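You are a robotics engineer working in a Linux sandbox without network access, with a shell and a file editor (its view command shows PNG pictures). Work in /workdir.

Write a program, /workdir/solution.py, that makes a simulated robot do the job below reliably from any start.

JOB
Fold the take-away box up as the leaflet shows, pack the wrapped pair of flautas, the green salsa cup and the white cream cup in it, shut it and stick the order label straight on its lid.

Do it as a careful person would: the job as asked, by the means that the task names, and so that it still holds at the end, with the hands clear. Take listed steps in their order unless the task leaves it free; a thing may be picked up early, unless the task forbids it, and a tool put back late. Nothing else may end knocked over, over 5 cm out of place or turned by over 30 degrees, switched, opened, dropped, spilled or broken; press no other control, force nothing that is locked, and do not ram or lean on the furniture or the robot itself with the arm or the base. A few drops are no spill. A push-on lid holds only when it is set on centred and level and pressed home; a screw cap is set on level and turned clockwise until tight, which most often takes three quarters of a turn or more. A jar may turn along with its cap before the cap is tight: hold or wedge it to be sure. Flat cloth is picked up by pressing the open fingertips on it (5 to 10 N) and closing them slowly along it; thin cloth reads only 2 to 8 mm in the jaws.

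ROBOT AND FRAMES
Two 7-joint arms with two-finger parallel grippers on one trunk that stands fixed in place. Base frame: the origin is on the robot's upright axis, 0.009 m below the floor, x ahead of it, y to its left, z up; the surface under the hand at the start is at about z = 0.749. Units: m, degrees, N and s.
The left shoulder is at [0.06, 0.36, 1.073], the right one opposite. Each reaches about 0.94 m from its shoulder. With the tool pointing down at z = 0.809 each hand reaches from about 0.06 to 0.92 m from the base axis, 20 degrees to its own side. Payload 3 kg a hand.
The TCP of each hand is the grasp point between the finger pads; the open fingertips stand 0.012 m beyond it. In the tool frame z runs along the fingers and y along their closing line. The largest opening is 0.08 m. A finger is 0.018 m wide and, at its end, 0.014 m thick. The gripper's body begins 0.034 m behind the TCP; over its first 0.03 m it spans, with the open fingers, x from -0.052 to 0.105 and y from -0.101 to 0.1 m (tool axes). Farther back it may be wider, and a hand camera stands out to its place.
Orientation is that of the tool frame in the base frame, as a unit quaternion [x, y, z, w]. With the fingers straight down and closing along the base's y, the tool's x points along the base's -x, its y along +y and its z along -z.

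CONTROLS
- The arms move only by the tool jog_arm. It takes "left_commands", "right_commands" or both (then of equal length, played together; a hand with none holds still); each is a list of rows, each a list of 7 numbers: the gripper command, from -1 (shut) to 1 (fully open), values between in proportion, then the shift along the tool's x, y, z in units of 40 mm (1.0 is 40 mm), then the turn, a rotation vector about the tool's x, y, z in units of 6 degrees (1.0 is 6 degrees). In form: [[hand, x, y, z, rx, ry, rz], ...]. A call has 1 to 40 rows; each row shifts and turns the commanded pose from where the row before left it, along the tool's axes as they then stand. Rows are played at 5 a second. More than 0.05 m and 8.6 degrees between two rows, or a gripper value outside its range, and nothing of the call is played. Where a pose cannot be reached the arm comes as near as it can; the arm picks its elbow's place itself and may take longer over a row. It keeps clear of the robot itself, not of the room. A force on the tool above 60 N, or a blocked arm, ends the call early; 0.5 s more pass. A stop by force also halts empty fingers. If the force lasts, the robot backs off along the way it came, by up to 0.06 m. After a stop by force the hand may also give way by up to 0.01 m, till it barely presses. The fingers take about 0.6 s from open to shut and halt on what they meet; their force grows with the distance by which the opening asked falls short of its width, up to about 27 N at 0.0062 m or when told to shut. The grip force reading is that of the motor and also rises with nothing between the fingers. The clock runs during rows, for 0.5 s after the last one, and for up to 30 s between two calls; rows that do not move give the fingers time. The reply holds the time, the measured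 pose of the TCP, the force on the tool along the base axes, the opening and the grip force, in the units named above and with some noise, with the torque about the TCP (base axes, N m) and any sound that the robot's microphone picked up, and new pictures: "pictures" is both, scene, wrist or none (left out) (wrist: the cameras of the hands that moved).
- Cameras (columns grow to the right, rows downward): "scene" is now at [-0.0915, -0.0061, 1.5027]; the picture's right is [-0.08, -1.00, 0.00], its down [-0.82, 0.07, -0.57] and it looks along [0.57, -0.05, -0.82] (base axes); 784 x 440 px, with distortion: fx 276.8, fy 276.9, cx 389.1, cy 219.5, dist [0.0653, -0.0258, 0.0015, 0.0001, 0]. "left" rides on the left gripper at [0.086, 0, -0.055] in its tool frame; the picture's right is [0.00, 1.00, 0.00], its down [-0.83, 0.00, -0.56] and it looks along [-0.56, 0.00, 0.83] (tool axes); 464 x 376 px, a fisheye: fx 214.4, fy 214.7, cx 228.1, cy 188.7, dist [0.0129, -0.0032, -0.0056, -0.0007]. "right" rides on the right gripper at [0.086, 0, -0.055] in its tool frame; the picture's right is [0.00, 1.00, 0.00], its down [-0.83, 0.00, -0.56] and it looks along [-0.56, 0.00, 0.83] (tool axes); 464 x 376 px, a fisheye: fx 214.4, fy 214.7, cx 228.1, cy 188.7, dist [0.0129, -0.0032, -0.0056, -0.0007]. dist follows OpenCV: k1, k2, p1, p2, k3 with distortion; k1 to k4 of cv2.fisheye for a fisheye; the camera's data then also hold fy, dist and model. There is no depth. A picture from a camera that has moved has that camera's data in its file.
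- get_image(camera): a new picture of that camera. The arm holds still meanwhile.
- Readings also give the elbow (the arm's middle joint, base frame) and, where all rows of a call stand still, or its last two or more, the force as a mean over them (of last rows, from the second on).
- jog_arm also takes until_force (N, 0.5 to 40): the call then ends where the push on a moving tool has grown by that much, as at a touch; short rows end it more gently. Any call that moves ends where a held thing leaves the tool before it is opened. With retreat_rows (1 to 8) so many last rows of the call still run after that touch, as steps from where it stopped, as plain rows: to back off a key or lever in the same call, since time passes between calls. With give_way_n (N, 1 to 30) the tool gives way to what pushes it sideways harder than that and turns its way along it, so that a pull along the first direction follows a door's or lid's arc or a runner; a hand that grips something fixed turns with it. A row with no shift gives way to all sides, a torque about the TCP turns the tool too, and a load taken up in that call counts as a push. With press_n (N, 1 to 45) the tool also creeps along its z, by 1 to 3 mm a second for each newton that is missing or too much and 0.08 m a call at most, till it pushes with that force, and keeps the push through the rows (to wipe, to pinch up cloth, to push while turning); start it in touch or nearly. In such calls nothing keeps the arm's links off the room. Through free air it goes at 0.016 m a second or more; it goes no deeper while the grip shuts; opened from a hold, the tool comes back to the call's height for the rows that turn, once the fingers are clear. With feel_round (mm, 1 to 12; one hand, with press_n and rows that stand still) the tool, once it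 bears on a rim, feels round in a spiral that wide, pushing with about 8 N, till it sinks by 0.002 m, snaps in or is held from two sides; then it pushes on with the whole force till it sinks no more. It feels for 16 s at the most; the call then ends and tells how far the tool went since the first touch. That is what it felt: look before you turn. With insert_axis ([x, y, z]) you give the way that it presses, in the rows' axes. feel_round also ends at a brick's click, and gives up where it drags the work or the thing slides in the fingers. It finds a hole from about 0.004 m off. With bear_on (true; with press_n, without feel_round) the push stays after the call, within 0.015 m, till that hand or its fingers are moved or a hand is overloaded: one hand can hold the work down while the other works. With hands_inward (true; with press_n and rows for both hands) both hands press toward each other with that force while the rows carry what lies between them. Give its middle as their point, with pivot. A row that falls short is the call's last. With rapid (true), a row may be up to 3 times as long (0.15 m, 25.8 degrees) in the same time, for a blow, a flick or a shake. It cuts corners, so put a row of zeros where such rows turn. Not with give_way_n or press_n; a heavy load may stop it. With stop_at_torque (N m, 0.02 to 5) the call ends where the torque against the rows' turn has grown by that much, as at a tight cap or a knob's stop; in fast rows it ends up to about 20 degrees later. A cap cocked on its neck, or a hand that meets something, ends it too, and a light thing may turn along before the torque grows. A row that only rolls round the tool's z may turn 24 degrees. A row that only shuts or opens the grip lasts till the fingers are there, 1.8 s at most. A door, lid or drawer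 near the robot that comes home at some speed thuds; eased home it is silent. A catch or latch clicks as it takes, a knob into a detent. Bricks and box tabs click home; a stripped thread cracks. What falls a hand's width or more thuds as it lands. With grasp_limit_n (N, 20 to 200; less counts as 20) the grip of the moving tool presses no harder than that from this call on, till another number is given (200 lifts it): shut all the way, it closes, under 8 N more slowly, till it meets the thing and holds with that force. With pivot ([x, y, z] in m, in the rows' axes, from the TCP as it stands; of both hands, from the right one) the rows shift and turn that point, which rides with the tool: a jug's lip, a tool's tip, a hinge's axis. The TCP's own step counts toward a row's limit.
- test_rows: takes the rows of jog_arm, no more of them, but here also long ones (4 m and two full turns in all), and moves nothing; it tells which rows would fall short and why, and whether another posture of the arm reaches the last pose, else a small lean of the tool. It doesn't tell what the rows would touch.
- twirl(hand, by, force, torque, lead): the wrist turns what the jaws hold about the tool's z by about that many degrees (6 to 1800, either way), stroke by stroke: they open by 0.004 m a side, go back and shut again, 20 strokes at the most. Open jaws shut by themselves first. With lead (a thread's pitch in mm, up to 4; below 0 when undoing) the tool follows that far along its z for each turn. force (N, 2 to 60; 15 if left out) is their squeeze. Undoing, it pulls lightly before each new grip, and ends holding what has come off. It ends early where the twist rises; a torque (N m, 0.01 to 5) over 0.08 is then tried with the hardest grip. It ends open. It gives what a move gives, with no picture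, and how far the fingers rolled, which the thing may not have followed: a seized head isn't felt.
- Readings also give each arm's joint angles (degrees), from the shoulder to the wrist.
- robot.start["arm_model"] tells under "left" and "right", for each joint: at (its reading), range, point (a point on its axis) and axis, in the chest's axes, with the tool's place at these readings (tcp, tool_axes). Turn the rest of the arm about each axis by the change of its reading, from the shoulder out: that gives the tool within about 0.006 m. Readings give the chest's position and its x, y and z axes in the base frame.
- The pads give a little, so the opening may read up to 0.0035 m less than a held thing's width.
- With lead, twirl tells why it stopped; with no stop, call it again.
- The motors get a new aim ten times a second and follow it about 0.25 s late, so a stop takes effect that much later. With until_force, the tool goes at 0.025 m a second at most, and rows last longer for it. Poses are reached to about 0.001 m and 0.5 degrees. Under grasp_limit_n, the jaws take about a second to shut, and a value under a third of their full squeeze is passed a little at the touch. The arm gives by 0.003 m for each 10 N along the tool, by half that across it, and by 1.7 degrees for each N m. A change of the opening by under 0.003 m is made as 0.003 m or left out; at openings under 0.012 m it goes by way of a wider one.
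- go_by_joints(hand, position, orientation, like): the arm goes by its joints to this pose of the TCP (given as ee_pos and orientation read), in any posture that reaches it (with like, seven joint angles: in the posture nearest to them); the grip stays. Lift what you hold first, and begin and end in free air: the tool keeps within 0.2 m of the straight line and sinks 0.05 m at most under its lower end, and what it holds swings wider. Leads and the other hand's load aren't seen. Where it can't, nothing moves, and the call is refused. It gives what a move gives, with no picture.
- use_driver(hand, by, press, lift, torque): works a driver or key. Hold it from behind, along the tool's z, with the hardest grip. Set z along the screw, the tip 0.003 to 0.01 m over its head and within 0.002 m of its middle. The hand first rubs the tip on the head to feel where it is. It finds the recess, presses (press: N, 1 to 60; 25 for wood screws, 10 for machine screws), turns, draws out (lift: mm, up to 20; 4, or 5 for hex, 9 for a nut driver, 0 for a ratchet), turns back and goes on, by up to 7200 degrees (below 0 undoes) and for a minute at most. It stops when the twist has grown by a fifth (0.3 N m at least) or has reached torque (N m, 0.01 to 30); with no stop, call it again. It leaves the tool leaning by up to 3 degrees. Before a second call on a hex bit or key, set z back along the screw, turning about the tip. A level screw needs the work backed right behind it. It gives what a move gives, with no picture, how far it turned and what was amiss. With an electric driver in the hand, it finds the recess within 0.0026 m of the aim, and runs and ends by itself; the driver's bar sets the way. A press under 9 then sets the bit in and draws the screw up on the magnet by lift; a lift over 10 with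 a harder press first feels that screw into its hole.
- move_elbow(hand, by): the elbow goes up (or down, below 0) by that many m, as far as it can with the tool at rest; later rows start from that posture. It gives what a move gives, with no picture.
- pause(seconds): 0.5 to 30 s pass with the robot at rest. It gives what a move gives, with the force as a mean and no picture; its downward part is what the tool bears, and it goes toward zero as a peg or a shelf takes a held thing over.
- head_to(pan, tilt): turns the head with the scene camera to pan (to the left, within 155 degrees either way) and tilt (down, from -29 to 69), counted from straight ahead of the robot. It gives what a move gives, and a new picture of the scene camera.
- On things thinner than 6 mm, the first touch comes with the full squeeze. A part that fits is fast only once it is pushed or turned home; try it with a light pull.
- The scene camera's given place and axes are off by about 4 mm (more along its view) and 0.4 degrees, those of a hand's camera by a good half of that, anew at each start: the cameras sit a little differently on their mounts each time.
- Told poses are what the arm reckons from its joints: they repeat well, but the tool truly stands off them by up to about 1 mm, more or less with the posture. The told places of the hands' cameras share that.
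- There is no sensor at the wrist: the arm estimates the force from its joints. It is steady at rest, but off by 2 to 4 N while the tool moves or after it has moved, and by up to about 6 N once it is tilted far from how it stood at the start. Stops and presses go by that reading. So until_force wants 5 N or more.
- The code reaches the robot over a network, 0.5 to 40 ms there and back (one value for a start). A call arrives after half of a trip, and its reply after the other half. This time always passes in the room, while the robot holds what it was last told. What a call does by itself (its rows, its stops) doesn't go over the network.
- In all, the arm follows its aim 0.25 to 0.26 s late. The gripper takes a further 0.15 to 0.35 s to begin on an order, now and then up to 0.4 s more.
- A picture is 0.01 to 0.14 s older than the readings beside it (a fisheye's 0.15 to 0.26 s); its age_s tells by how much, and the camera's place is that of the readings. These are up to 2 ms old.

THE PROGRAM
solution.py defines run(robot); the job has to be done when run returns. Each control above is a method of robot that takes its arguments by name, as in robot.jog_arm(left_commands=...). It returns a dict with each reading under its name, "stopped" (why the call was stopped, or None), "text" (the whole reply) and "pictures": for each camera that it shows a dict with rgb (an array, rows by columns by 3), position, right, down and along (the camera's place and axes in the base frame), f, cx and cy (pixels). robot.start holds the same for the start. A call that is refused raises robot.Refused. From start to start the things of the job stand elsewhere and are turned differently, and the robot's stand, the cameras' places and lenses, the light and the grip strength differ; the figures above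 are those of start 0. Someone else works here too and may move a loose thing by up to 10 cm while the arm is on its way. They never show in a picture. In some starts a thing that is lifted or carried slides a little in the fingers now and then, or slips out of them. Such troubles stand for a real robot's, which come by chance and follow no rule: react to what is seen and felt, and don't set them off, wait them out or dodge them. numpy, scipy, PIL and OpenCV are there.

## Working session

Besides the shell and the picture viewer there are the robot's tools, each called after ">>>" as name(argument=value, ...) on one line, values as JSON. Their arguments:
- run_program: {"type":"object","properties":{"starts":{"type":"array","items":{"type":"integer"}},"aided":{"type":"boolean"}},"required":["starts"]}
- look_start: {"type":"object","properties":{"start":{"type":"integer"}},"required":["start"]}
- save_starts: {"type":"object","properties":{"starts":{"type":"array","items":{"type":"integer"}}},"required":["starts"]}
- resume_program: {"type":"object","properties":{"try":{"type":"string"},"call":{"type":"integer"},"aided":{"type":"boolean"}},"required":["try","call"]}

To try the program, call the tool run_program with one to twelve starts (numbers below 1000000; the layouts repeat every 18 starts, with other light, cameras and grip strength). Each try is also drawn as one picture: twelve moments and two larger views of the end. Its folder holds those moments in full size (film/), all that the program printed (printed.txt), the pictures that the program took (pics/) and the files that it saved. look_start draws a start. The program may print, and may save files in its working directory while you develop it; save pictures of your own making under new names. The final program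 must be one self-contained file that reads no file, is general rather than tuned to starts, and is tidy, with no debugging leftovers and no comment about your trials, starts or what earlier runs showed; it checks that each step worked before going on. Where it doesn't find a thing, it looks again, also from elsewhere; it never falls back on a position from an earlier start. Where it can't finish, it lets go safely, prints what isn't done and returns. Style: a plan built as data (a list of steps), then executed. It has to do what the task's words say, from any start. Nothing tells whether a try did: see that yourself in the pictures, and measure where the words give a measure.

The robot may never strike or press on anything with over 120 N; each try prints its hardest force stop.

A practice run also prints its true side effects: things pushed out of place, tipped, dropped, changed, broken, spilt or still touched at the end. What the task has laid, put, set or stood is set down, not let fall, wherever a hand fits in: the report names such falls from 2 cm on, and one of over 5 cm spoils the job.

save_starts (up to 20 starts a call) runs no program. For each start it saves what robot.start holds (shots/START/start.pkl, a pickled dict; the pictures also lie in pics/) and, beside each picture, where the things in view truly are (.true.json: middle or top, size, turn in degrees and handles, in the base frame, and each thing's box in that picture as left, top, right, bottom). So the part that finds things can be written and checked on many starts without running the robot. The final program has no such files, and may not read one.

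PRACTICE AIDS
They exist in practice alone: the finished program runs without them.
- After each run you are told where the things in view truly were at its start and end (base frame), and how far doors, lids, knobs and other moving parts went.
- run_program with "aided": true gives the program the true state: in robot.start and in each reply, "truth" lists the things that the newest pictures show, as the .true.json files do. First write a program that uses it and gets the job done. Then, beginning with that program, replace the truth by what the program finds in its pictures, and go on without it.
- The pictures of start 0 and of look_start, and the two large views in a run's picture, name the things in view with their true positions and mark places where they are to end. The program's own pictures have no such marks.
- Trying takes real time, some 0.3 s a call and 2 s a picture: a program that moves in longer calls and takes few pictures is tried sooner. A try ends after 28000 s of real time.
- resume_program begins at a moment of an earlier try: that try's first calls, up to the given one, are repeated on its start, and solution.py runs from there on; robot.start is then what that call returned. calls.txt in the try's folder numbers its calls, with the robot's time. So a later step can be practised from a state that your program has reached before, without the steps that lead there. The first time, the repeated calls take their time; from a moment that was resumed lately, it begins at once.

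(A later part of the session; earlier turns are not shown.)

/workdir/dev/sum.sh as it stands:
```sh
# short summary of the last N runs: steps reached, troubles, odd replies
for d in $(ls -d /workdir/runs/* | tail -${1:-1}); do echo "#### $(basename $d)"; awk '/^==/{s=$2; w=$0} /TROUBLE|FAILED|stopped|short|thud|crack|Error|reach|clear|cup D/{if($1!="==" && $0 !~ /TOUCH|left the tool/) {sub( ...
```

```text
truly, at the end (base frame, m): order label middle [0.48, -0.058, 0.804], turned -92.0 degrees; take-away box right wall top middle [0.478, -0.119, 0.805], turned to 90.1 degrees (shut 90.0, open 0.0); take-away box lid middle [0.481, -0.023, 0.802], turned to 91.4 degrees (shut 90.0, open 0.0); take-away box left wall top middle [0.482, 0.072, 0.805], turned to 91.4 degrees (shut 90.0, open 0.0); take-away box back wall middle [0.541, -0.025, 0.773], turned to 90.9 degrees (shut 90.0, open 0.0); take-away box right outer wall middle [0.478, -0.122, 0.773], turned to 89.6 degrees (shut 90.0, open 0.0); take-away box right lid wing middle [0.479, -0.111, 0.779], turned to 89.1 degrees (shut 90.0, open 0.0); take-away box right inner wall middle [0.478, -0.115, 0.774], turned to 89.3 degrees (shut 90.0, open 0.0); take-away box left inner wall middle [0.482, 0.068, 0.773], turned to 87.9 degrees (shut 90.0, open 0.0); take-away box left outer wall middle [0.482, 0.075, 0.773], turned to 89.6 degrees (shut 90.0, open 0.0); take-away box front wall middle [0.418, -0.022, 0.773], turned to 89.4 degrees (shut 90.0, open 0.0); pink prep board middle [0.523, 0.218, 0.744], turned 2.0 degrees; label feeder middle [0.463, -0.574, 0.778], turned -115.0 degrees; striped tortilla cloth middle [0.804, 0.313, 0.758], its own corners [[0.905, 0.265, 0.744], [0.863, 0.35, 0.747],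 [0.753, 0.291, 0.748], [0.841, 0.305, 0.763]], 19% lying open
truly, parts that move: take-away box left front ear turns from 90 (shut) to 0 (open) degrees: -0 at the start, -0 to 141.2 on the way, 89.5 at the end; take-away box front wall turns from 90 (shut) to 0 (open) degrees: 0 at the start, -13.7 to 89.8 on the way, 89.4 at the end; take-away box right back ear turns from 90 (shut) to 0 (open) degrees: 0 at the start, 0 to 131.7 on the way, 89.5 at the end; take-away box back wall turns from 90 (shut) to 0 (open) degrees: -0 at the start, -0 to 135.8 on the way, 90.9 at the end; take-away box right lid wing turns from 90 (shut) to 0 (open) degrees: 0 at the start, 0 to 144.4 on the way, 89.1 at the end; take-away box lid turns from 90 (shut) to 0 (open) degrees: 0 at the start, -101 to 91.4 on the way, 91.4 at the end; take-away box right outer wall turns from 90 (shut) to 0 (open) degrees: 0 at the start, 0 to 90.5 on the way, 89.6 at the end; take-away box right wall top turns from 90 (shut) to 0 (open) degrees: 0 at the start, 0 to 97.8 on the way, 90.1 at the end

start 44: the program ran to its end; ended at 705 s after 476 calls; force stops 0; side effects: none; picture: runs/129_start44/film.png
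truly, at the start (base frame, m): take-away box middle [0.448, -0.156, 0.75], turned -39.0 degrees; wrapped pair of flautas middle [0.579, 0.287, 0.77], turned -91.0 degrees; take-away box inside top [0.45, -0.153, 0.752], turned -39.0 degrees; green salsa cup middle [0.479, 0.327, 0.769], turned -91.0 degrees; white cream cup middle [0.479, 0.25, 0.769], turned -91.0 degrees; order label middle [0.404, -0.467, 0.824], turned -87.0 degrees; pink prep board middle [0.521, 0.288, 0.753], turned -91.0 degrees; take-away box tuck flap middle [0.618, 0.056, 0.75], turned to -0.0 degrees (shut 90.0, open 0.0); take-away box left lid wing middle [0.477, 0.057, 0.75], turned to 0.0 degrees (shut 90.0, open 0.0); take-away box right outer wall middle [0.55, -0.238, 0.75], turned to 0.0 degrees (shut 90.0, open 0.0); take-away box right front ear middle [0.486, -0.304, 0.75], turned to -0.0 degrees (shut 90.0, open 0.0); take-away box right wall top middle [0.577, -0.259, 0.75], turned to 0.0 degrees (shut 90.0, open 0.0); take-away box front wall middle [0.39, -0.229, 0.75], turned to 0.0 degrees (shut 90.0, open 0.0); take-away box right back ear middle [0.601, -0.161, 0.75], turned to 0.0 degrees (shut 90.0, open 0.0); take-away box lid middle [0.563, -0.012, 0.75], turned to 0.0 degrees (shut 90.0, open 0.0); take-away box back wall middle [0.506, -0.084, 0.75], turned to -0.0 degrees (shut 90.0, open 0.0)
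truly, at the end (base frame, m): order label middle [0.46, -0.014, 0.813], turned -90.0 degrees; take-away box right wall top middle [0.458, -0.073, 0.814], turned to 86.9 degrees (shut 90.0, open 0.0); take-away box lid middle [0.46, 0.022, 0.811], turned to 91.5 degrees (shut 90.0, open 0.0); take-away box left wall top middle [0.46, 0.117, 0.814], turned to 88.7 degrees (shut 90.0, open 0.0); take-away box back wall middle [0.52, 0.021, 0.782], turned to 90.7 degrees (shut 90.0, open 0.0); take-away box right outer wall middle [0.458, -0.077, 0.782], turned to 89.6 degrees (shut 90.0, open 0.0); take-away box right lid wing middle [0.459, -0.066, 0.788], turned to 89.1 degrees (shut 90.0, open 0.0); take-away box right inner wall middle [0.458, -0.07, 0.783], turned to 92.4 degrees (shut 90.0, open 0.0); take-away box left inner wall middle [0.46, 0.113, 0.783], turned to 90.7 degrees (shut 90.0, open 0.0); take-away box left outer wall middle [0.46, 0.12, 0.782], turned to 89.6 degrees (shut 90.0, open 0.0); take-away box tuck flap middle [0.4, 0.022, 0.781], turned to 88.1 degrees (shut 90.0, open 0.0); take-away box front wall middle [0.397, 0.022, 0.782], turned to 89.4 degrees (shut 90.0, open 0.0); pink prep board middle [0.521, 0.288, 0.753], turned -91.0 degrees; label feeder middle [0.43, -0.466, 0.786], turned -87.0 degrees; box leaflet middle [0.877, -0.166, 0.882], turned -100.0 degrees
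truly, parts that move: take-away box tuck flap turns from 90 (shut) to 0 (open) degrees: -0 at the start, -0 to 124.6 on the way, 88.1 at the end; take-away box left lid wing turns from 90 (shut) to 0 (open) degrees: 0 at the start, -4.1 to 144.5 on the way, 89.1 at the end; take-away box right outer wall turns from 90 (shut) to 0 (open) degrees: 0 at the start, -0.1 to 90.7 on the way, 89.6 at the end; take-away box right front ear turns from 90 (shut) to 0 (open) degrees: -0 at the start, -0 to 139.6 on the way, 89.5 at the end; take-away box right wall top turns from 90 (shut) to 0 (open) degrees: 0 at the start, 0 to 98.9 on the way, 86.9 at the end; take-away box front wall turns from 90 (shut) to 0 (open) degrees: 0 at the start, -14.4 to 89.7 on the way, 89.4 at the end; take-away box right back ear turns from 90 (shut) to 0 (open) degrees: 0 at the start, 0 to 131.1 on the way, 89.5 at the end; take-away box lid turns from 90 (shut) to 0 (open) degrees: 0 at the start, -100.3 to 91.5 on the way, 91.5 at the end

start 45: the program ran to its end; ended at 698 s after 479 calls; force stops 0; side effects: none; picture: runs/129_start45/film.png
truly, at the start (base frame, m): take-away box middle [0.531, 0.013, 0.749], turned -56.0 degrees; wrapped pair of flautas middle [0.447, 0.337, 0.768], turned 107.0 degrees; take-away box inside top [0.534, 0.015, 0.75], turned -56.0 degrees; green salsa cup middle [0.552, 0.327, 0.767], turned 107.0 degrees; white cream cup middle [0.53, 0.402, 0.767], turned 107.0 degrees; order label middle [0.5, -0.428, 0.822], turned -59.0 degrees; pink prep board middle [0.501, 0.353, 0.751], turned 107.0 degrees; take-away box front wall middle [0.454, -0.038, 0.749], turned to 0.0 degrees (shut 90.0, open 0.0); take-away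 box left front ear middle [0.387, 0.065, 0.749], turned to -0.0 degrees (shut 90.0, open 0.0); take-away box right front ear middle [0.522, -0.139, 0.749], turned to -0.0 degrees (shut 90.0, open 0.0); take-away box left lid wing middle [0.624, 0.208, 0.749], turned to 0.0 degrees (shut 90.0, open 0.0); take-away box left back ear middle [0.54, 0.166, 0.749], turned to 0.0 degrees (shut 90.0, open 0.0); take-away box left outer wall middle [0.459, 0.122, 0.749], turned to 0.0 degrees (shut 90.0, open 0.0); striped tortilla cloth middle [0.671, 0.527, 0.765], its own corners [[0.779, 0.495, 0.751], [0.724, 0.573, 0.754], [0.624, 0.497, 0.755], [0.709, 0.524, 0.77]], 19% lying open; take-away box left inner wall middle [0.421, 0.179, 0.749], turned to 0.0 degrees (shut 90.0, open 0.0); take-away box right outer wall middle [0.603, -0.095, 0.749], turned to 0.0 degrees (shut 90.0, open 0.0)
truly, at the end (base frame, m): order label middle [0.447, 0.009, 0.811], turned -90.0 degrees; take-away box right wall top middle [0.447, -0.053, 0.812], turned to 89.4 degrees (shut 90.0, open 0.0); take-away box lid middle [0.447, 0.042, 0.809], turned to 91.5 degrees (shut 90.0, open 0.0); take-away box left wall top middle [0.446, 0.137, 0.812], turned to 89.2 degrees (shut 90.0, open 0.0); take-away box back wall middle [0.507, 0.042, 0.78], turned to 90.7 degrees (shut 90.0, open 0.0); take-away box right outer wall middle [0.447, -0.057, 0.781], turned to 89.6 degrees (shut 90.0, open 0.0); take-away box right lid wing middle [0.447, -0.046, 0.786], turned to 89.0 degrees (shut 90.0, open 0.0); take-away box right inner wall middle [0.447, -0.05, 0.781], turned to 90.0 degrees (shut 90.0, open 0.0); take-away box left inner wall middle [0.446, 0.133, 0.781], turned to 90.1 degrees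 (shut 90.0, open 0.0); take-away box left outer wall middle [0.446, 0.14, 0.781], turned to 89.6 degrees (shut 90.0, open 0.0); take-away box tuck flap middle [0.388, 0.042, 0.779], turned to 88.1 degrees (shut 90.0, open 0.0); take-away box front wall middle [0.384, 0.042, 0.78], turned to 89.4 degrees (shut 90.0, open 0.0); label feeder middle [0.523, -0.415, 0.785], turned -59.0 degrees; pink prep board middle [0.501, 0.352, 0.751], turned 107.0 degrees; box leaflet middle [0.896, -0.093, 0.88], turned -101.0 degrees
truly, parts that move: take-away box front wall turns from 90 (shut) to 0 (open) degrees: 0 at the start, -14 to 89.7 on the way, 89.4 at the end; take-away box left front ear turns from 90 (shut) to 0 (open) degrees: -0 at the start, -0 to 140.1 on the way, 89.5 at the end; take-away box right front ear turns from 90 (shut) to 0 (open) degrees: -0 at the start, -0 to 140.7 on the way, 89.5 at the end; take-away box left lid wing turns from 90 (shut) to 0 (open) degrees: 0 at the start, -3.8 to 145.8 on the way, 89.1 at the end; take-away box left back ear turns from 90 (shut) to 0 (open) degrees: 0 at the start, -0.1 to 135.7 on the way, 89.5 at the end; take-away box left outer wall turns from 90 (shut) to 0 (open) degrees: 0 at the start, -0.3 to 90.4 on the way, 89.6 at the end; take-away box left inner wall turns from 90 (shut) to 0 (open) degrees: 0 at the start, 0 to 111.3 on the way, 90.1 at the end; take-away box right outer wall turns from 90 (shut) to 0 (open) degrees: 0 at the start, -0.2 to 90.7 on the way, 89.6 at the end

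start 46: the program ran to its end; ended at 712 s after 480 calls; force stops 0; side effects: none; picture: runs/129_start46/film.png
truly, at the start (base frame, m): take-away box middle [0.503, -0.11, 0.74], turned -121.0 degrees; wrapped pair of flautas middle [0.575, 0.247, 0.759], turned -94.0 degrees; take-away box inside top [0.506, -0.112, 0.742], turned -121.0 degrees; green salsa cup middle [0.479, 0.291, 0.758], turned -94.0 degrees; white cream cup middle [0.474, 0.216, 0.758], turned -94.0 degrees; order label middle [0.492, -0.474, 0.814], turned -126.0 degrees; take-away box right outer wall middle [0.435, -0.22, 0.74], turned to 0.0 degrees (shut 90.0, open 0.0); take-away box right back ear middle [0.518, -0.262, 0.74], turned to 0.0 degrees (shut 90.0, open 0.0); take-away box right wall top middle [0.417, -0.25, 0.74], turned to 0.0 degrees (shut 90.0, open 0.0); take-away box back wall middle [0.583, -0.158, 0.74], turned to -0.0 degrees (shut 90.0, open 0.0); take-away box right inner wall middle [0.399, -0.28, 0.74], turned to 0.0 degrees (shut 90.0, open 0.0); pink prep board middle [0.518, 0.251, 0.743], turned -94.0 degrees; take-away box right front ear middle [0.361, -0.166, 0.74], turned to -0.0 degrees (shut 90.0, open 0.0); take-away box front wall middle [0.424, -0.061, 0.74], turned to 0.0 degrees (shut 90.0, open 0.0); take-away box right lid wing middle [0.604, -0.3, 0.74], turned to 0.0 degrees (shut 90.0, open 0.0); take-away box left inner wall middle [0.607, 0.06, 0.74], turned to 0.0 degrees (shut 90.0, open 0.0)
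truly, at the end (base frame, m): order label middle [0.448, -0.056, 0.802], turned -91.0 degrees; take-away box right wall top middle [0.449, -0.115, 0.803], turned to 86.8 degrees (shut 90.0, open 0.0); take-away box lid middle [0.45, -0.02, 0.801], turned to 91.5 degrees (shut 90.0, open 0.0); take-away box left wall top middle [0.449, 0.075, 0.803], turned to 87.5 degrees (shut 90.0, open 0.0); take-away box back wall middle [0.51, -0.02, 0.772], turned to 90.7 degrees (shut 90.0, open 0.0); take-away box right outer wall middle [0.449, -0.119, 0.772], turned to 89.6 degrees (shut 90.0, open 0.0); take-away box right lid wing middle [0.449, -0.108, 0.777], turned to 89.1 degrees (shut 90.0, open 0.0); take-away box right inner wall middle [0.449, -0.112, 0.772], turned to 92.5 degrees (shut 90.0, open 0.0); take-away box left inner wall middle [0.449, 0.071, 0.772], turned to 91.9 degrees (shut 90.0, open 0.0); take-away box left outer wall middle [0.449, 0.078, 0.772], turned to 89.6 degrees (shut 90.0, open 0.0); take-away box tuck flap middle [0.39, -0.02, 0.77], turned to 88.1 degrees (shut 90.0, open 0.0); take-away box front wall middle [0.387, -0.02, 0.771], turned to 89.4 degrees (shut 90.0, open 0.0); label feeder middle [0.513, -0.489, 0.776], turned -126.0 degrees; pink prep board middle [0.518, 0.253, 0.743], turned -95.0 degrees
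truly, parts that move: take-away box right outer wall turns from 90 (shut) to 0 (open) degrees: 0 at the start, -0.5 to 90.6 on the way, 89.6 at the end; take-away box right back ear turns from 90 (shut) to 0 (open) degrees: 0 at the start, 0 to 132.2 on the way, 89.5 at the end; take-away box right wall top turns from 90 (shut) to 0 (open) degrees: 0 at the start, 0 to 99.3 on the way, 86.8 at the end; take-away box back wall turns from 90 (shut) to 0 (open) degrees: -0 at the start, -0 to 135.2 on the way, 90.7 at the end; take-away box right inner wall turns from 90 (shut) to 0 (open) degrees: 0 at the start, 0 to 115.6 on the way, 92.5 at the end; take-away box right front ear turns from 90 (shut) to 0 (open) degrees: -0 at the start, -0 to 141.9 on the way, 89.5 at the end; take-away box front wall turns from 90 (shut) to 0 (open) degrees: 0 at the start, -13.7 to 90.2 on the way, 89.4 at the end; take-away box right lid wing turns from 90 (shut) to 0 (open) degrees: 0 at the start, 0 to 145.4 on the way, 89.1 at the end

start 47: the program ran to its end; ended at 709 s after 481 calls; force stops 0; side effects: none; picture: runs/129_start47/film.png
truly, at the start (base frame, m): take-away box middle [0.479, 0.01, 0.746], turned -138.0 degrees; wrapped pair of flautas middle [0.494, 0.356, 0.766], turned -100.0 degrees; take-away box inside top [0.482, 0.007, 0.748], turned -138.0 degrees; green salsa cup middle [0.403, 0.411, 0.766], turned -100.0 degrees; white cream cup middle [0.39, 0.335, 0.766], turned -100.0 degrees; order label middle [0.518, -0.478, 0.82], turned -58.0 degrees; take-away box lid middle [0.603, -0.127, 0.746], turned to 0.0 degrees (shut 90.0, open 0.0); take-away box right lid wing middle [0.521, -0.202, 0.746], turned to 0.0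 degrees (shut 90.0, open 0.0); take-away box back wall middle [0.542, -0.059, 0.746], turned to -0.0 degrees (shut 90.0, open 0.0); take-away box right back ear middle [0.45, -0.14, 0.746], turned to 0.0 degrees (shut 90.0, open 0.0); take-away box tuck flap middle [0.661, -0.192, 0.746], turned to -0.0 degrees (shut 90.0, open 0.0); pink prep board middle [0.438, 0.366, 0.749], turned -100.0 degrees; take-away box left lid wing middle [0.685, -0.054, 0.746], turned to 0.0 degrees (shut 90.0, open 0.0); take-away box right outer wall middle [0.383, -0.077, 0.746], turned to 0.0 degrees (shut 90.0, open 0.0); take-away box left back ear middle [0.632, 0.024, 0.746], turned to 0.0 degrees (shut 90.0, open 0.0); take-away box right wall top middle [0.357, -0.1, 0.746], turned to 0.0 degrees (shut 90.0, open 0.0)
truly, at the end (base frame, m): order label middle [0.445, -0.058, 0.809], turned -91.0 degrees; take-away box right wall top middle [0.444, -0.116, 0.809], turned to 87.8 degrees (shut 90.0, open 0.0); take-away box lid middle [0.445, -0.021, 0.807], turned to 91.5 degrees (shut 90.0, open 0.0); take-away box left wall top middle [0.444, 0.074, 0.809], turned to 88.1 degrees (shut 90.0, open 0.0); take-away box back wall middle [0.505, -0.021, 0.778], turned to 90.7 degrees (shut 90.0, open 0.0); take-away box right outer wall middle [0.444, -0.119, 0.778], turned to 89.6 degrees (shut 90.0, open 0.0); take-away box right lid wing middle [0.444, -0.108, 0.783], turned to 89.1 degrees (shut 90.0, open 0.0); take-away box right inner wall middle [0.444, -0.112, 0.778], turned to 91.5 degrees (shut 90.0, open 0.0); take-away box left inner wall middle [0.444, 0.07, 0.778], turned to 91.2 degrees (shut 90.0, open 0.0); take-away box left outer wall middle [0.444, 0.078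, 0.778], turned to 89.6 degrees (shut 90.0, open 0.0); take-away box tuck flap middle [0.385, -0.021, 0.776], turned to 88.1 degrees (shut 90.0, open 0.0); take-away box front wall middle [0.382, -0.021, 0.777], turned to 89.4 degrees (shut 90.0, open 0.0); label feeder middle [0.54, -0.464, 0.782], turned -58.0 degrees; pink prep board middle [0.438, 0.366, 0.749], turned -100.0 degrees
truly, parts that move: take-away box lid turns from 90 (shut) to 0 (open) degrees: 0 at the start, -100.4 to 91.5 on the way, 91.5 at the end; take-away box right lid wing turns from 90 (shut) to 0 (open) degrees: 0 at the start, 0 to 146 on the way, 89.1 at the end; take-away box back wall turns from 90 (shut) to 0 (open) degrees: -0 at the start, -0 to 134.4 on the way, 90.7 at the end; take-away box right back ear turns from 90 (shut) to 0 (open) degrees: 0 at the start, 0 to 131.8 on the way, 89.5 at the end; take-away box tuck flap turns from 90 (shut) to 0 (open) degrees: -0 at the start, -0 to 124.4 on the way, 88.1 at the end; take-away box left lid wing turns from 90 (shut) to 0 (open) degrees: 0 at the start, -3.9 to 144.4 on the way, 89.1 at the end; take-away box right outer wall turns from 90 (shut) to 0 (open) degrees: 0 at the start, 0 to 90.9 on the way, 89.6 at the end; take-away box left back ear turns from 90 (shut) to 0 (open) degrees: 0 at the start, 0 to 134.6 on the way, 89.5 at the end

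start 48: the program ran to its end; ended at 708 s after 489 calls; force stops 0; side effects: none; picture: runs/129_start48/film.png
truly, at the start (base frame, m): take-away box middle [0.587, -0.03, 0.735], turned -119.0 degrees; wrapped pair of flautas middle [0.617, 0.378, 0.754], turned -74.0 degrees; take-away box inside top [0.591, -0.032, 0.736], turned -119.0 degrees; green salsa cup middle [0.517, 0.39, 0.754], turned -74.0 degrees; white cream cup middle [0.538, 0.314, 0.754], turned -74.0 degrees; order label middle [0.573, -0.389, 0.809], turned -72.0 degrees; pink prep board middle [0.565, 0.363, 0.737], turned -74.0 degrees; take-away box right outer wall middle [0.524, -0.144, 0.735], turned to 0.0 degrees (shut 90.0, open 0.0); take-away box right wall top middle [0.507, -0.175, 0.735], turned to 0.0 degrees (shut 90.0, open 0.0); take-away box right front ear middle [0.448, -0.093, 0.735], turned to -0.0 degrees (shut 90.0, open 0.0); take-away box right inner wall middle [0.491, -0.205, 0.735], turned to 0.0 degrees (shut 90.0, open 0.0); take-away box right back ear middle [0.608, -0.182, 0.735], turned to 0.0 degrees (shut 90.0, open 0.0); take-away box front wall middle [0.506, 0.014, 0.735], turned to 0.0 degrees (shut 90.0, open 0.0); take-away box left front ear middle [0.566, 0.121, 0.735], turned to -0.0 degrees (shut 90.0, open 0.0); take-away box back wall middle [0.669, -0.075, 0.735], turned to -0.0 degrees (shut 90.0, open 0.0); take-away box left inner wall middle [0.683, 0.144, 0.735], turned to 0.0 degrees (shut 90.0, open 0.0)
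truly, at the end (base frame, m): order label middle [0.498, -0.045, 0.797], turned -89.0 degrees; take-away box right wall top middle [0.498, -0.104, 0.798], turned to 88.4 degrees (shut 90.0, open 0.0); take-away box lid middle [0.497, -0.009, 0.796], turned to 91.5 degrees (shut 90.0, open 0.0); take-away box left wall top middle [0.496, 0.086, 0.798], turned to 90.0 degrees (shut 90.0, open 0.0); take-away box back wall middle [0.558, -0.008, 0.767], turned to 90.7 degrees (shut 90.0, open 0.0); take-away box right outer wall middle [0.498, -0.107, 0.767], turned to 89.6 degrees (shut 90.0, open 0.0); take-away box right lid wing middle [0.498, -0.096, 0.772], turned to 89.1 degrees (shut 90.0, open 0.0); take-away box right inner wall middle [0.498, -0.1, 0.767], turned to 91.0 degrees (shut 90.0, open 0.0); take-away box left inner wall middle [0.496, 0.083, 0.767], turned to 89.4 degrees (shut 90.0, open 0.0); take-away box left outer wall middle [0.495, 0.09, 0.767], turned to 89.6 degrees (shut 90.0, open 0.0); take-away box tuck flap middle [0.438, -0.009, 0.765], turned to 88.1 degrees (shut 90.0, open 0.0); take-away box front wall middle [0.435, -0.01, 0.766], turned to 89.4 degrees (shut 90.0, open 0.0); label feeder middle [0.598, -0.381, 0.771], turned -71.0 degrees; pink prep board middle [0.566, 0.364, 0.737], turned -74.0 degrees; box leaflet middle [0.983, 0.065, 0.866], turned -90.0 degrees
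truly, parts that move: take-away box right outer wall turns from 90 (shut) to 0 (open) degrees: 0 at the start, -0.2 to 91 on the way, 89.6 at the end; take-away box right wall top turns from 90 (shut) to 0 (open) degrees: 0 at the start, 0 to 99.3 on the way, 88.4 at the end; take-away box right front ear turns from 90 (shut) to 0 (open) degrees: -0 at the start, -0 to 141.2 on the way, 89.5 at the end; take-away box right inner wall turns from 90 (shut) to 0 (open) degrees: 0 at the start, 0 to 110.3 on the way, 91 at the end; take-away box right back ear turns from 90 (shut) to 0 (open) degrees: 0 at the start, 0 to 131.5 on the way, 89.5 at the end; take-away box front wall turns from 90 (shut) to 0 (open) degrees: 0 at the start, -13.4 to 89.6 on the way, 89.4 at the end; take-away box left front ear turns from 90 (shut) to 0 (open) degrees: -0 at the start, -0 to 143.6 on the way, 89.5 at the end; take-away box back wall turns from 90 (shut) to 0 (open) degrees: -0 at the start, -0 to 134.2 on the way, 90.7 at the end
Trying to pack the salsa cup: the salsa cup is no longer to be seen

start 49: the program ran to its end; ended at 691 s after 473 calls; force stops 0; side effects: none; picture: runs/129_start49/film.png
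truly, at the start (base frame, m): take-away box middle [0.533, 0.114, 0.746], turned -134.0 degrees; wrapped pair of flautas middle [0.5, 0.517, 0.765], turned -22.0 degrees; take-away box inside top [0.536, 0.111, 0.748], turned -134.0 degrees; green salsa cup middle [0.428, 0.447, 0.765], turned -22.0 degrees; white cream cup middle [0.502, 0.417, 0.765], turned -22.0 degrees; order label middle [0.533, -0.37, 0.82], turned -63.0 degrees; pink prep board middle [0.48, 0.468, 0.749], turned -22.0 degrees; take-away box left front ear middle [0.551, 0.266, 0.746], turned to -0.0 degrees (shut 90.0, open 0.0); take-away box lid middle [0.666, -0.013, 0.746], turned to 0.0 degrees (shut 90.0, open 0.0); take-away box tuck flap middle [0.73, -0.074, 0.746], turned to -0.0 degrees (shut 90.0, open 0.0); take-away box front wall middle [0.466, 0.178, 0.746], turned to 0.0 degrees (shut 90.0, open 0.0); take-away box right lid wing middle [0.591, -0.094, 0.746], turned to 0.0 degrees (shut 90.0, open 0.0); take-away box left lid wing middle [0.743, 0.066, 0.746], turned to 0.0 degrees (shut 90.0, open 0.0); take-away box back wall middle [0.6, 0.05, 0.746], turned to -0.0 degrees (shut 90.0, open 0.0); take-away box left outer wall middle [0.622, 0.208, 0.746], turned to 0.0 degrees (shut 90.0, open 0.0); take-away box left wall top middle [0.646, 0.233, 0.746], turned to 0.0 degrees (shut 90.0, open 0.0)
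truly, at the end (base frame, m): order label middle [0.458, -0.017, 0.809], turned -91.0 degrees; take-away box right wall top middle [0.458, -0.077, 0.81], turned to 87.9 degrees (shut 90.0, open 0.0); take-away box lid middle [0.459, 0.018, 0.807], turned to 91.5 degrees (shut 90.0, open 0.0); take-away box left wall top middle [0.459, 0.113, 0.809], turned to 90.9 degrees (shut 90.0, open 0.0); take-away box right outer wall middle [0.458, -0.081, 0.778], turned to 89.6 degrees (shut 90.0, open 0.0); take-away box back wall middle [0.519, 0.018, 0.778], turned to 90.7 degrees (shut 90.0, open 0.0); take-away box right lid wing middle [0.458, -0.069, 0.784], turned to 89.1 degrees (shut 90.0, open 0.0); take-away box right inner wall middle [0.458, -0.073, 0.779], turned to 91.4 degrees (shut 90.0, open 0.0); take-away box left inner wall middle [0.459, 0.109, 0.778], turned to 88.4 degrees (shut 90.0, open 0.0); take-away box left outer wall middle [0.459, 0.117, 0.778], turned to 89.6 degrees (shut 90.0, open 0.0); take-away box tuck flap middle [0.4, 0.018, 0.777], turned to 88.1 degrees (shut 90.0, open 0.0); take-away box front wall middle [0.396, 0.019, 0.778], turned to 89.4 degrees (shut 90.0, open 0.0); label feeder middle [0.556, -0.358, 0.782], turned -63.0 degrees; box leaflet middle [0.944, 0.131, 0.878], turned -86.0 degrees
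truly, parts that move: take-away box left front ear turns from 90 (shut) to 0 (open) degrees: -0 at the start, -0 to 141 on the way, 89.5 at the end; take-away box lid turns from 90 (shut) to 0 (open) degrees: 0 at the start, -100 to 91.5 on the way, 91.5 at the end; take-away box tuck flap turns from 90 (shut) to 0 (open) degrees: -0 at the start, -0 to 124.4 on the way, 88.1 at the end; take-away box front wall turns from 90 (shut) to 0 (open) degrees: 0 at the start, -14.2 to 90 on the way, 89.4 at the end; take-away box right lid wing turns from 90 (shut) to 0 (open) degrees: 0 at the start, -0.5 to 144.8 on the way, 89.1 at the end; take-away box left lid wing turns from 90 (shut) to 0 (open) degrees: 0 at the start, -3.8 to 147 on the way, 89 at the end; take-away box back wall turns from 90 (shut) to 0 (open) degrees: -0 at the start, -0 to 135.6 on the way, 90.7 at the end; take-away box left outer wall turns from 90 (shut) to 0 (open) degrees: 0 at the start, -0.6 to 90.4 on the way, 89.6 at the end
```

```bash
cd /workdir && sh dev/sum.sh 12 | cut -c1-260
```

```text
#### 129_start24
27: cup D 57.3 58.0 2
29: cup D 57.6 58.0 2
END box[0 1 1] y-0 t0 BW=91 L=92 RIW=96 RWT=84 flaut[33 -0 16] y1 t0 salsa[-27 -56 15] y-81 t0 cream[-22 29 15] y-84 t0 label[3 -35 64] y-0 t2
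#### 129_start36
27: cup D 58.6 58.0 2
29: cup D 58.7 58.0 2
END box[-0 1 1] y-0 t0 BW=91 L=92 TF=88 flaut[34 0 16] y-0 t0 salsa[-20 -53 15] y62 t0 cream[-20 35 15] y40 t0 label[4 -35 64] y-1 t2
#### 129_start38
3: t72 L[-62 75 45] d[-101 -0 85] w2.9 left SHORT: row 2 (row 2: the arm would meet the other arm; short by 0.008 m and 0.0 degrees) 
27: cup D 56.1 57.0 2
29: cup D 57.2 57.0 2
END box[0 0 1] y0 t0 BW=91 L=92 LWT=88 RIW=92 RWT=88 TF=88 flaut[33 0 16] y0 t0 salsa[-20 -54 15] y56 t0 cream[-21 34 15] y5 t0 label[-1 -35 64] y-1 t2
#### 129_start39
25: t367 L[0 0 110] d[-1 4 1] w69.9 left SHORT: row 12 (row 12: joint 4 at its end (1 is at the shoulder); short by 0.004 m and 2.0 degrees) 
25: t388 L[0 0 100] d[1 1 -19] w48.8 g9 left SHORT: row 4 (row 4: joint 4 at its end (1 is at the shoulder); short by 0.02 m and 0.0 degrees) 
27: cup D 50.1 50.0 2
29: cup D 50.5 50.0 2
END box[-1 1 1] y-0 t0 BW=91 L=92 LIW=92 LWT=87 RWT=88 flaut[33 -0 16] y-0 t0 salsa[-22 -58 15] y56 t0 cream[-22 31 15] y26 t0 label[2 -34 64] y-0 t2
#### 129_start42
27: cup D 57.8 58.0 2
29: cup D 58.1 58.0 2
END box[0 1 1] y-1 t0 BW=91 L=92 flaut[34 2 16] y0 t0 salsa[-20 -52 15] y-82 t0 cream[-22 37 15] y-86 t0 label[4 -34 64] y0 t2
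#### 129_start43
27: cup D 51.2 51.0 2
29: cup D 51.7 51.0 2
END box[-0 1 1] y1 t0 BW=91 L=91 LIW=88 flaut[32 -0 15] y1 t0 salsa[-25 -60 15] y-61 t0 cream[-24 29 15] y-56 t0 label[1 -34 63] y-0 t2
#### 129_start44
27: cup D 58.5 59.0 2
29: cup D 58.8 59.0 2
END box[0 1 1] y-0 t0 BW=91 L=92 RIW=92 RWT=87 TF=88 flaut[31 2 16] y1 t0 salsa[-22 -54 15] y61 t0 cream[-23 34 15] y30 t0 label[2 -35 64] y1 t2
#### 129_start45
27: cup D 56.7 57.0 2
29: cup D 57.0 57.0 2
END box[-1 1 1] y-0 t0 BW=91 L=92 TF=88 flaut[33 1 15] y-0 t0 salsa[-20 -54 14] y64 t0 cream[-22 33 14] y50 t0 label[-0 -32 63] y-0 t2
#### 129_start46
27: cup D 51.1 52.0 2
29: cup D 51.6 52.0 2
END box[0 1 1] y1 t0 BW=91 L=92 LIW=92 LWT=88 RIW=92 RWT=87 TF=88 flaut[32 0 16] y1 t0 salsa[-23 -59 14] y64 t0 cream[-23 32 14] y27 t0 label[-0 -35 63] y-0 t2
#### 129_start47
27: cup D 53.1 53.0 2
29: cup D 53.1 53.0 2
END box[-0 1 1] y0 t0 BW=91 L=92 LWT=88 RWT=88 TF=88 flaut[33 -0 16] y-1 t0 salsa[-20 -55 16] y63 t0 cream[-21 31 16] y21 t0 label[1 -36 64] y-1 t2
#### 129_start48
27:TROUBLE the salsa cup is no longer to be seen
27: cup D 58.8 59.0 2
29: cup D 59.3 59.0 2
END box[0 0 1] y1 t0 BW=91 L=92 RWT=88 TF=88 flaut[34 -4 15] y1 t0 salsa[-21 -57 15] y82 t0 cream[-23 34 15] y45 t0 label[1 -36 63] y1 t2
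#### 129_start49
7: t156 R[-9 -93 46] d[-0 -2 4] w46.6 F[1 -5 2] right SHORT: row 20 (row 20: the arm would meet the other arm; short by 0.002 m and 4.0 degrees) 
27: cup D 51.2 52.0 2
29: cup D 52.1 52.0 2
END box[-0 1 1] y1 t0 BW=91 L=92 LIW=88 RWT=88 TF=88 flaut[33 2 16] y1 t0 salsa[-24 -60 15] y-80 t0 cream[-24 30 15] y-80 t0 label[-0 -34 64] y-0 t2
```

View /workdir/runs/129_start42/film.png

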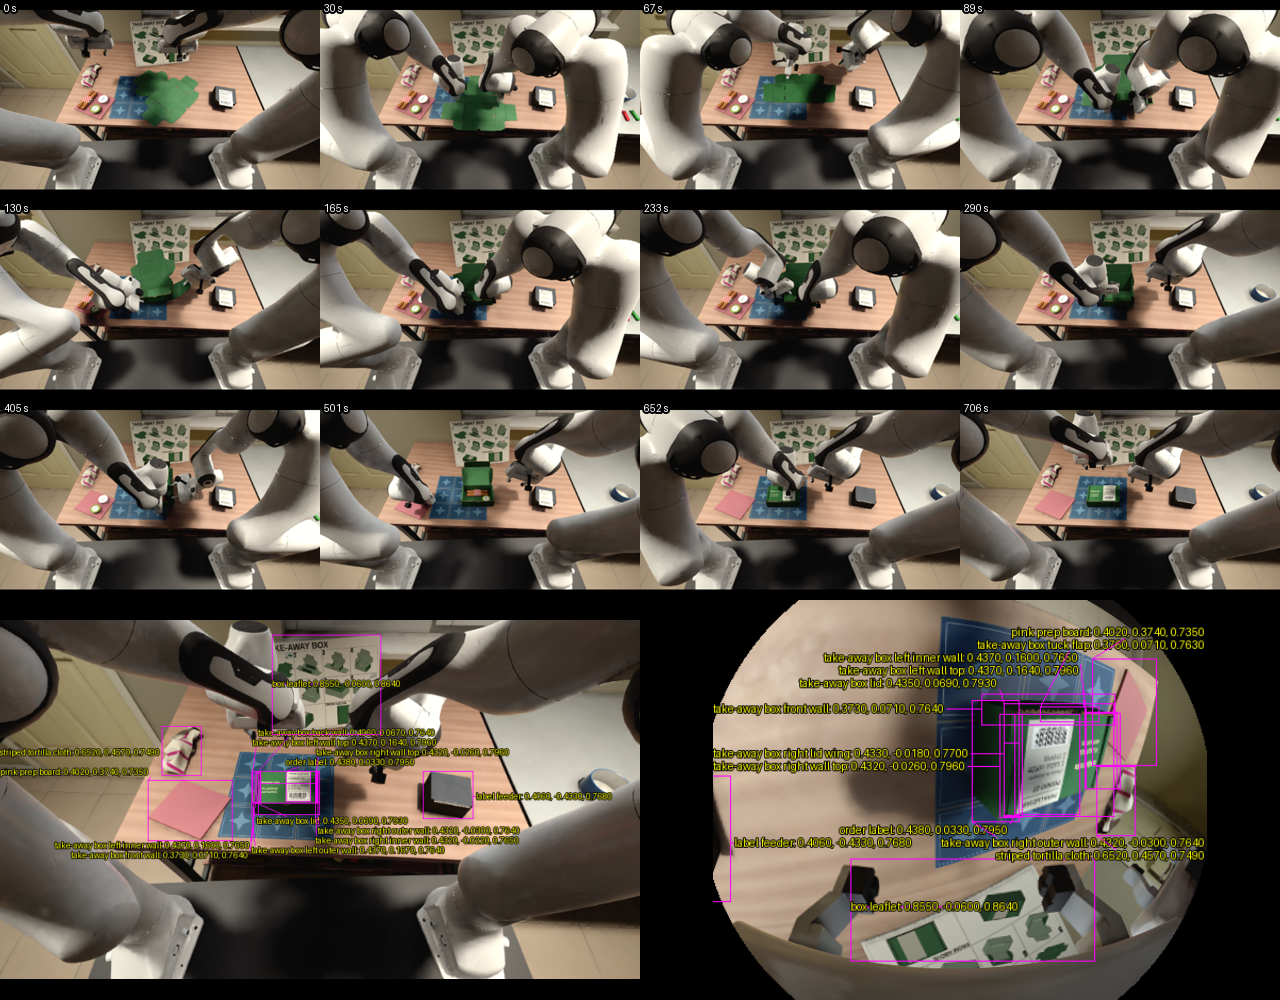

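```bash
cd /workdir && rm -rf tmp/src_129 && cp -r src tmp/src_129; ls runs/129_start42 | head -8; ls runs/129_start42/film
```

```text
calls.txt
film
film.png
joints.txt
log.txt
look000.pkl
look001.pkl
look002.pkl
00_0s.png
01_30s.png
02_67s.png
03_89s.png
04_130s.png
05_165s.png
06_233s.png
07_290s.png
08_405s.png
09_501s.png
10_652s.png
11_706s.png
```

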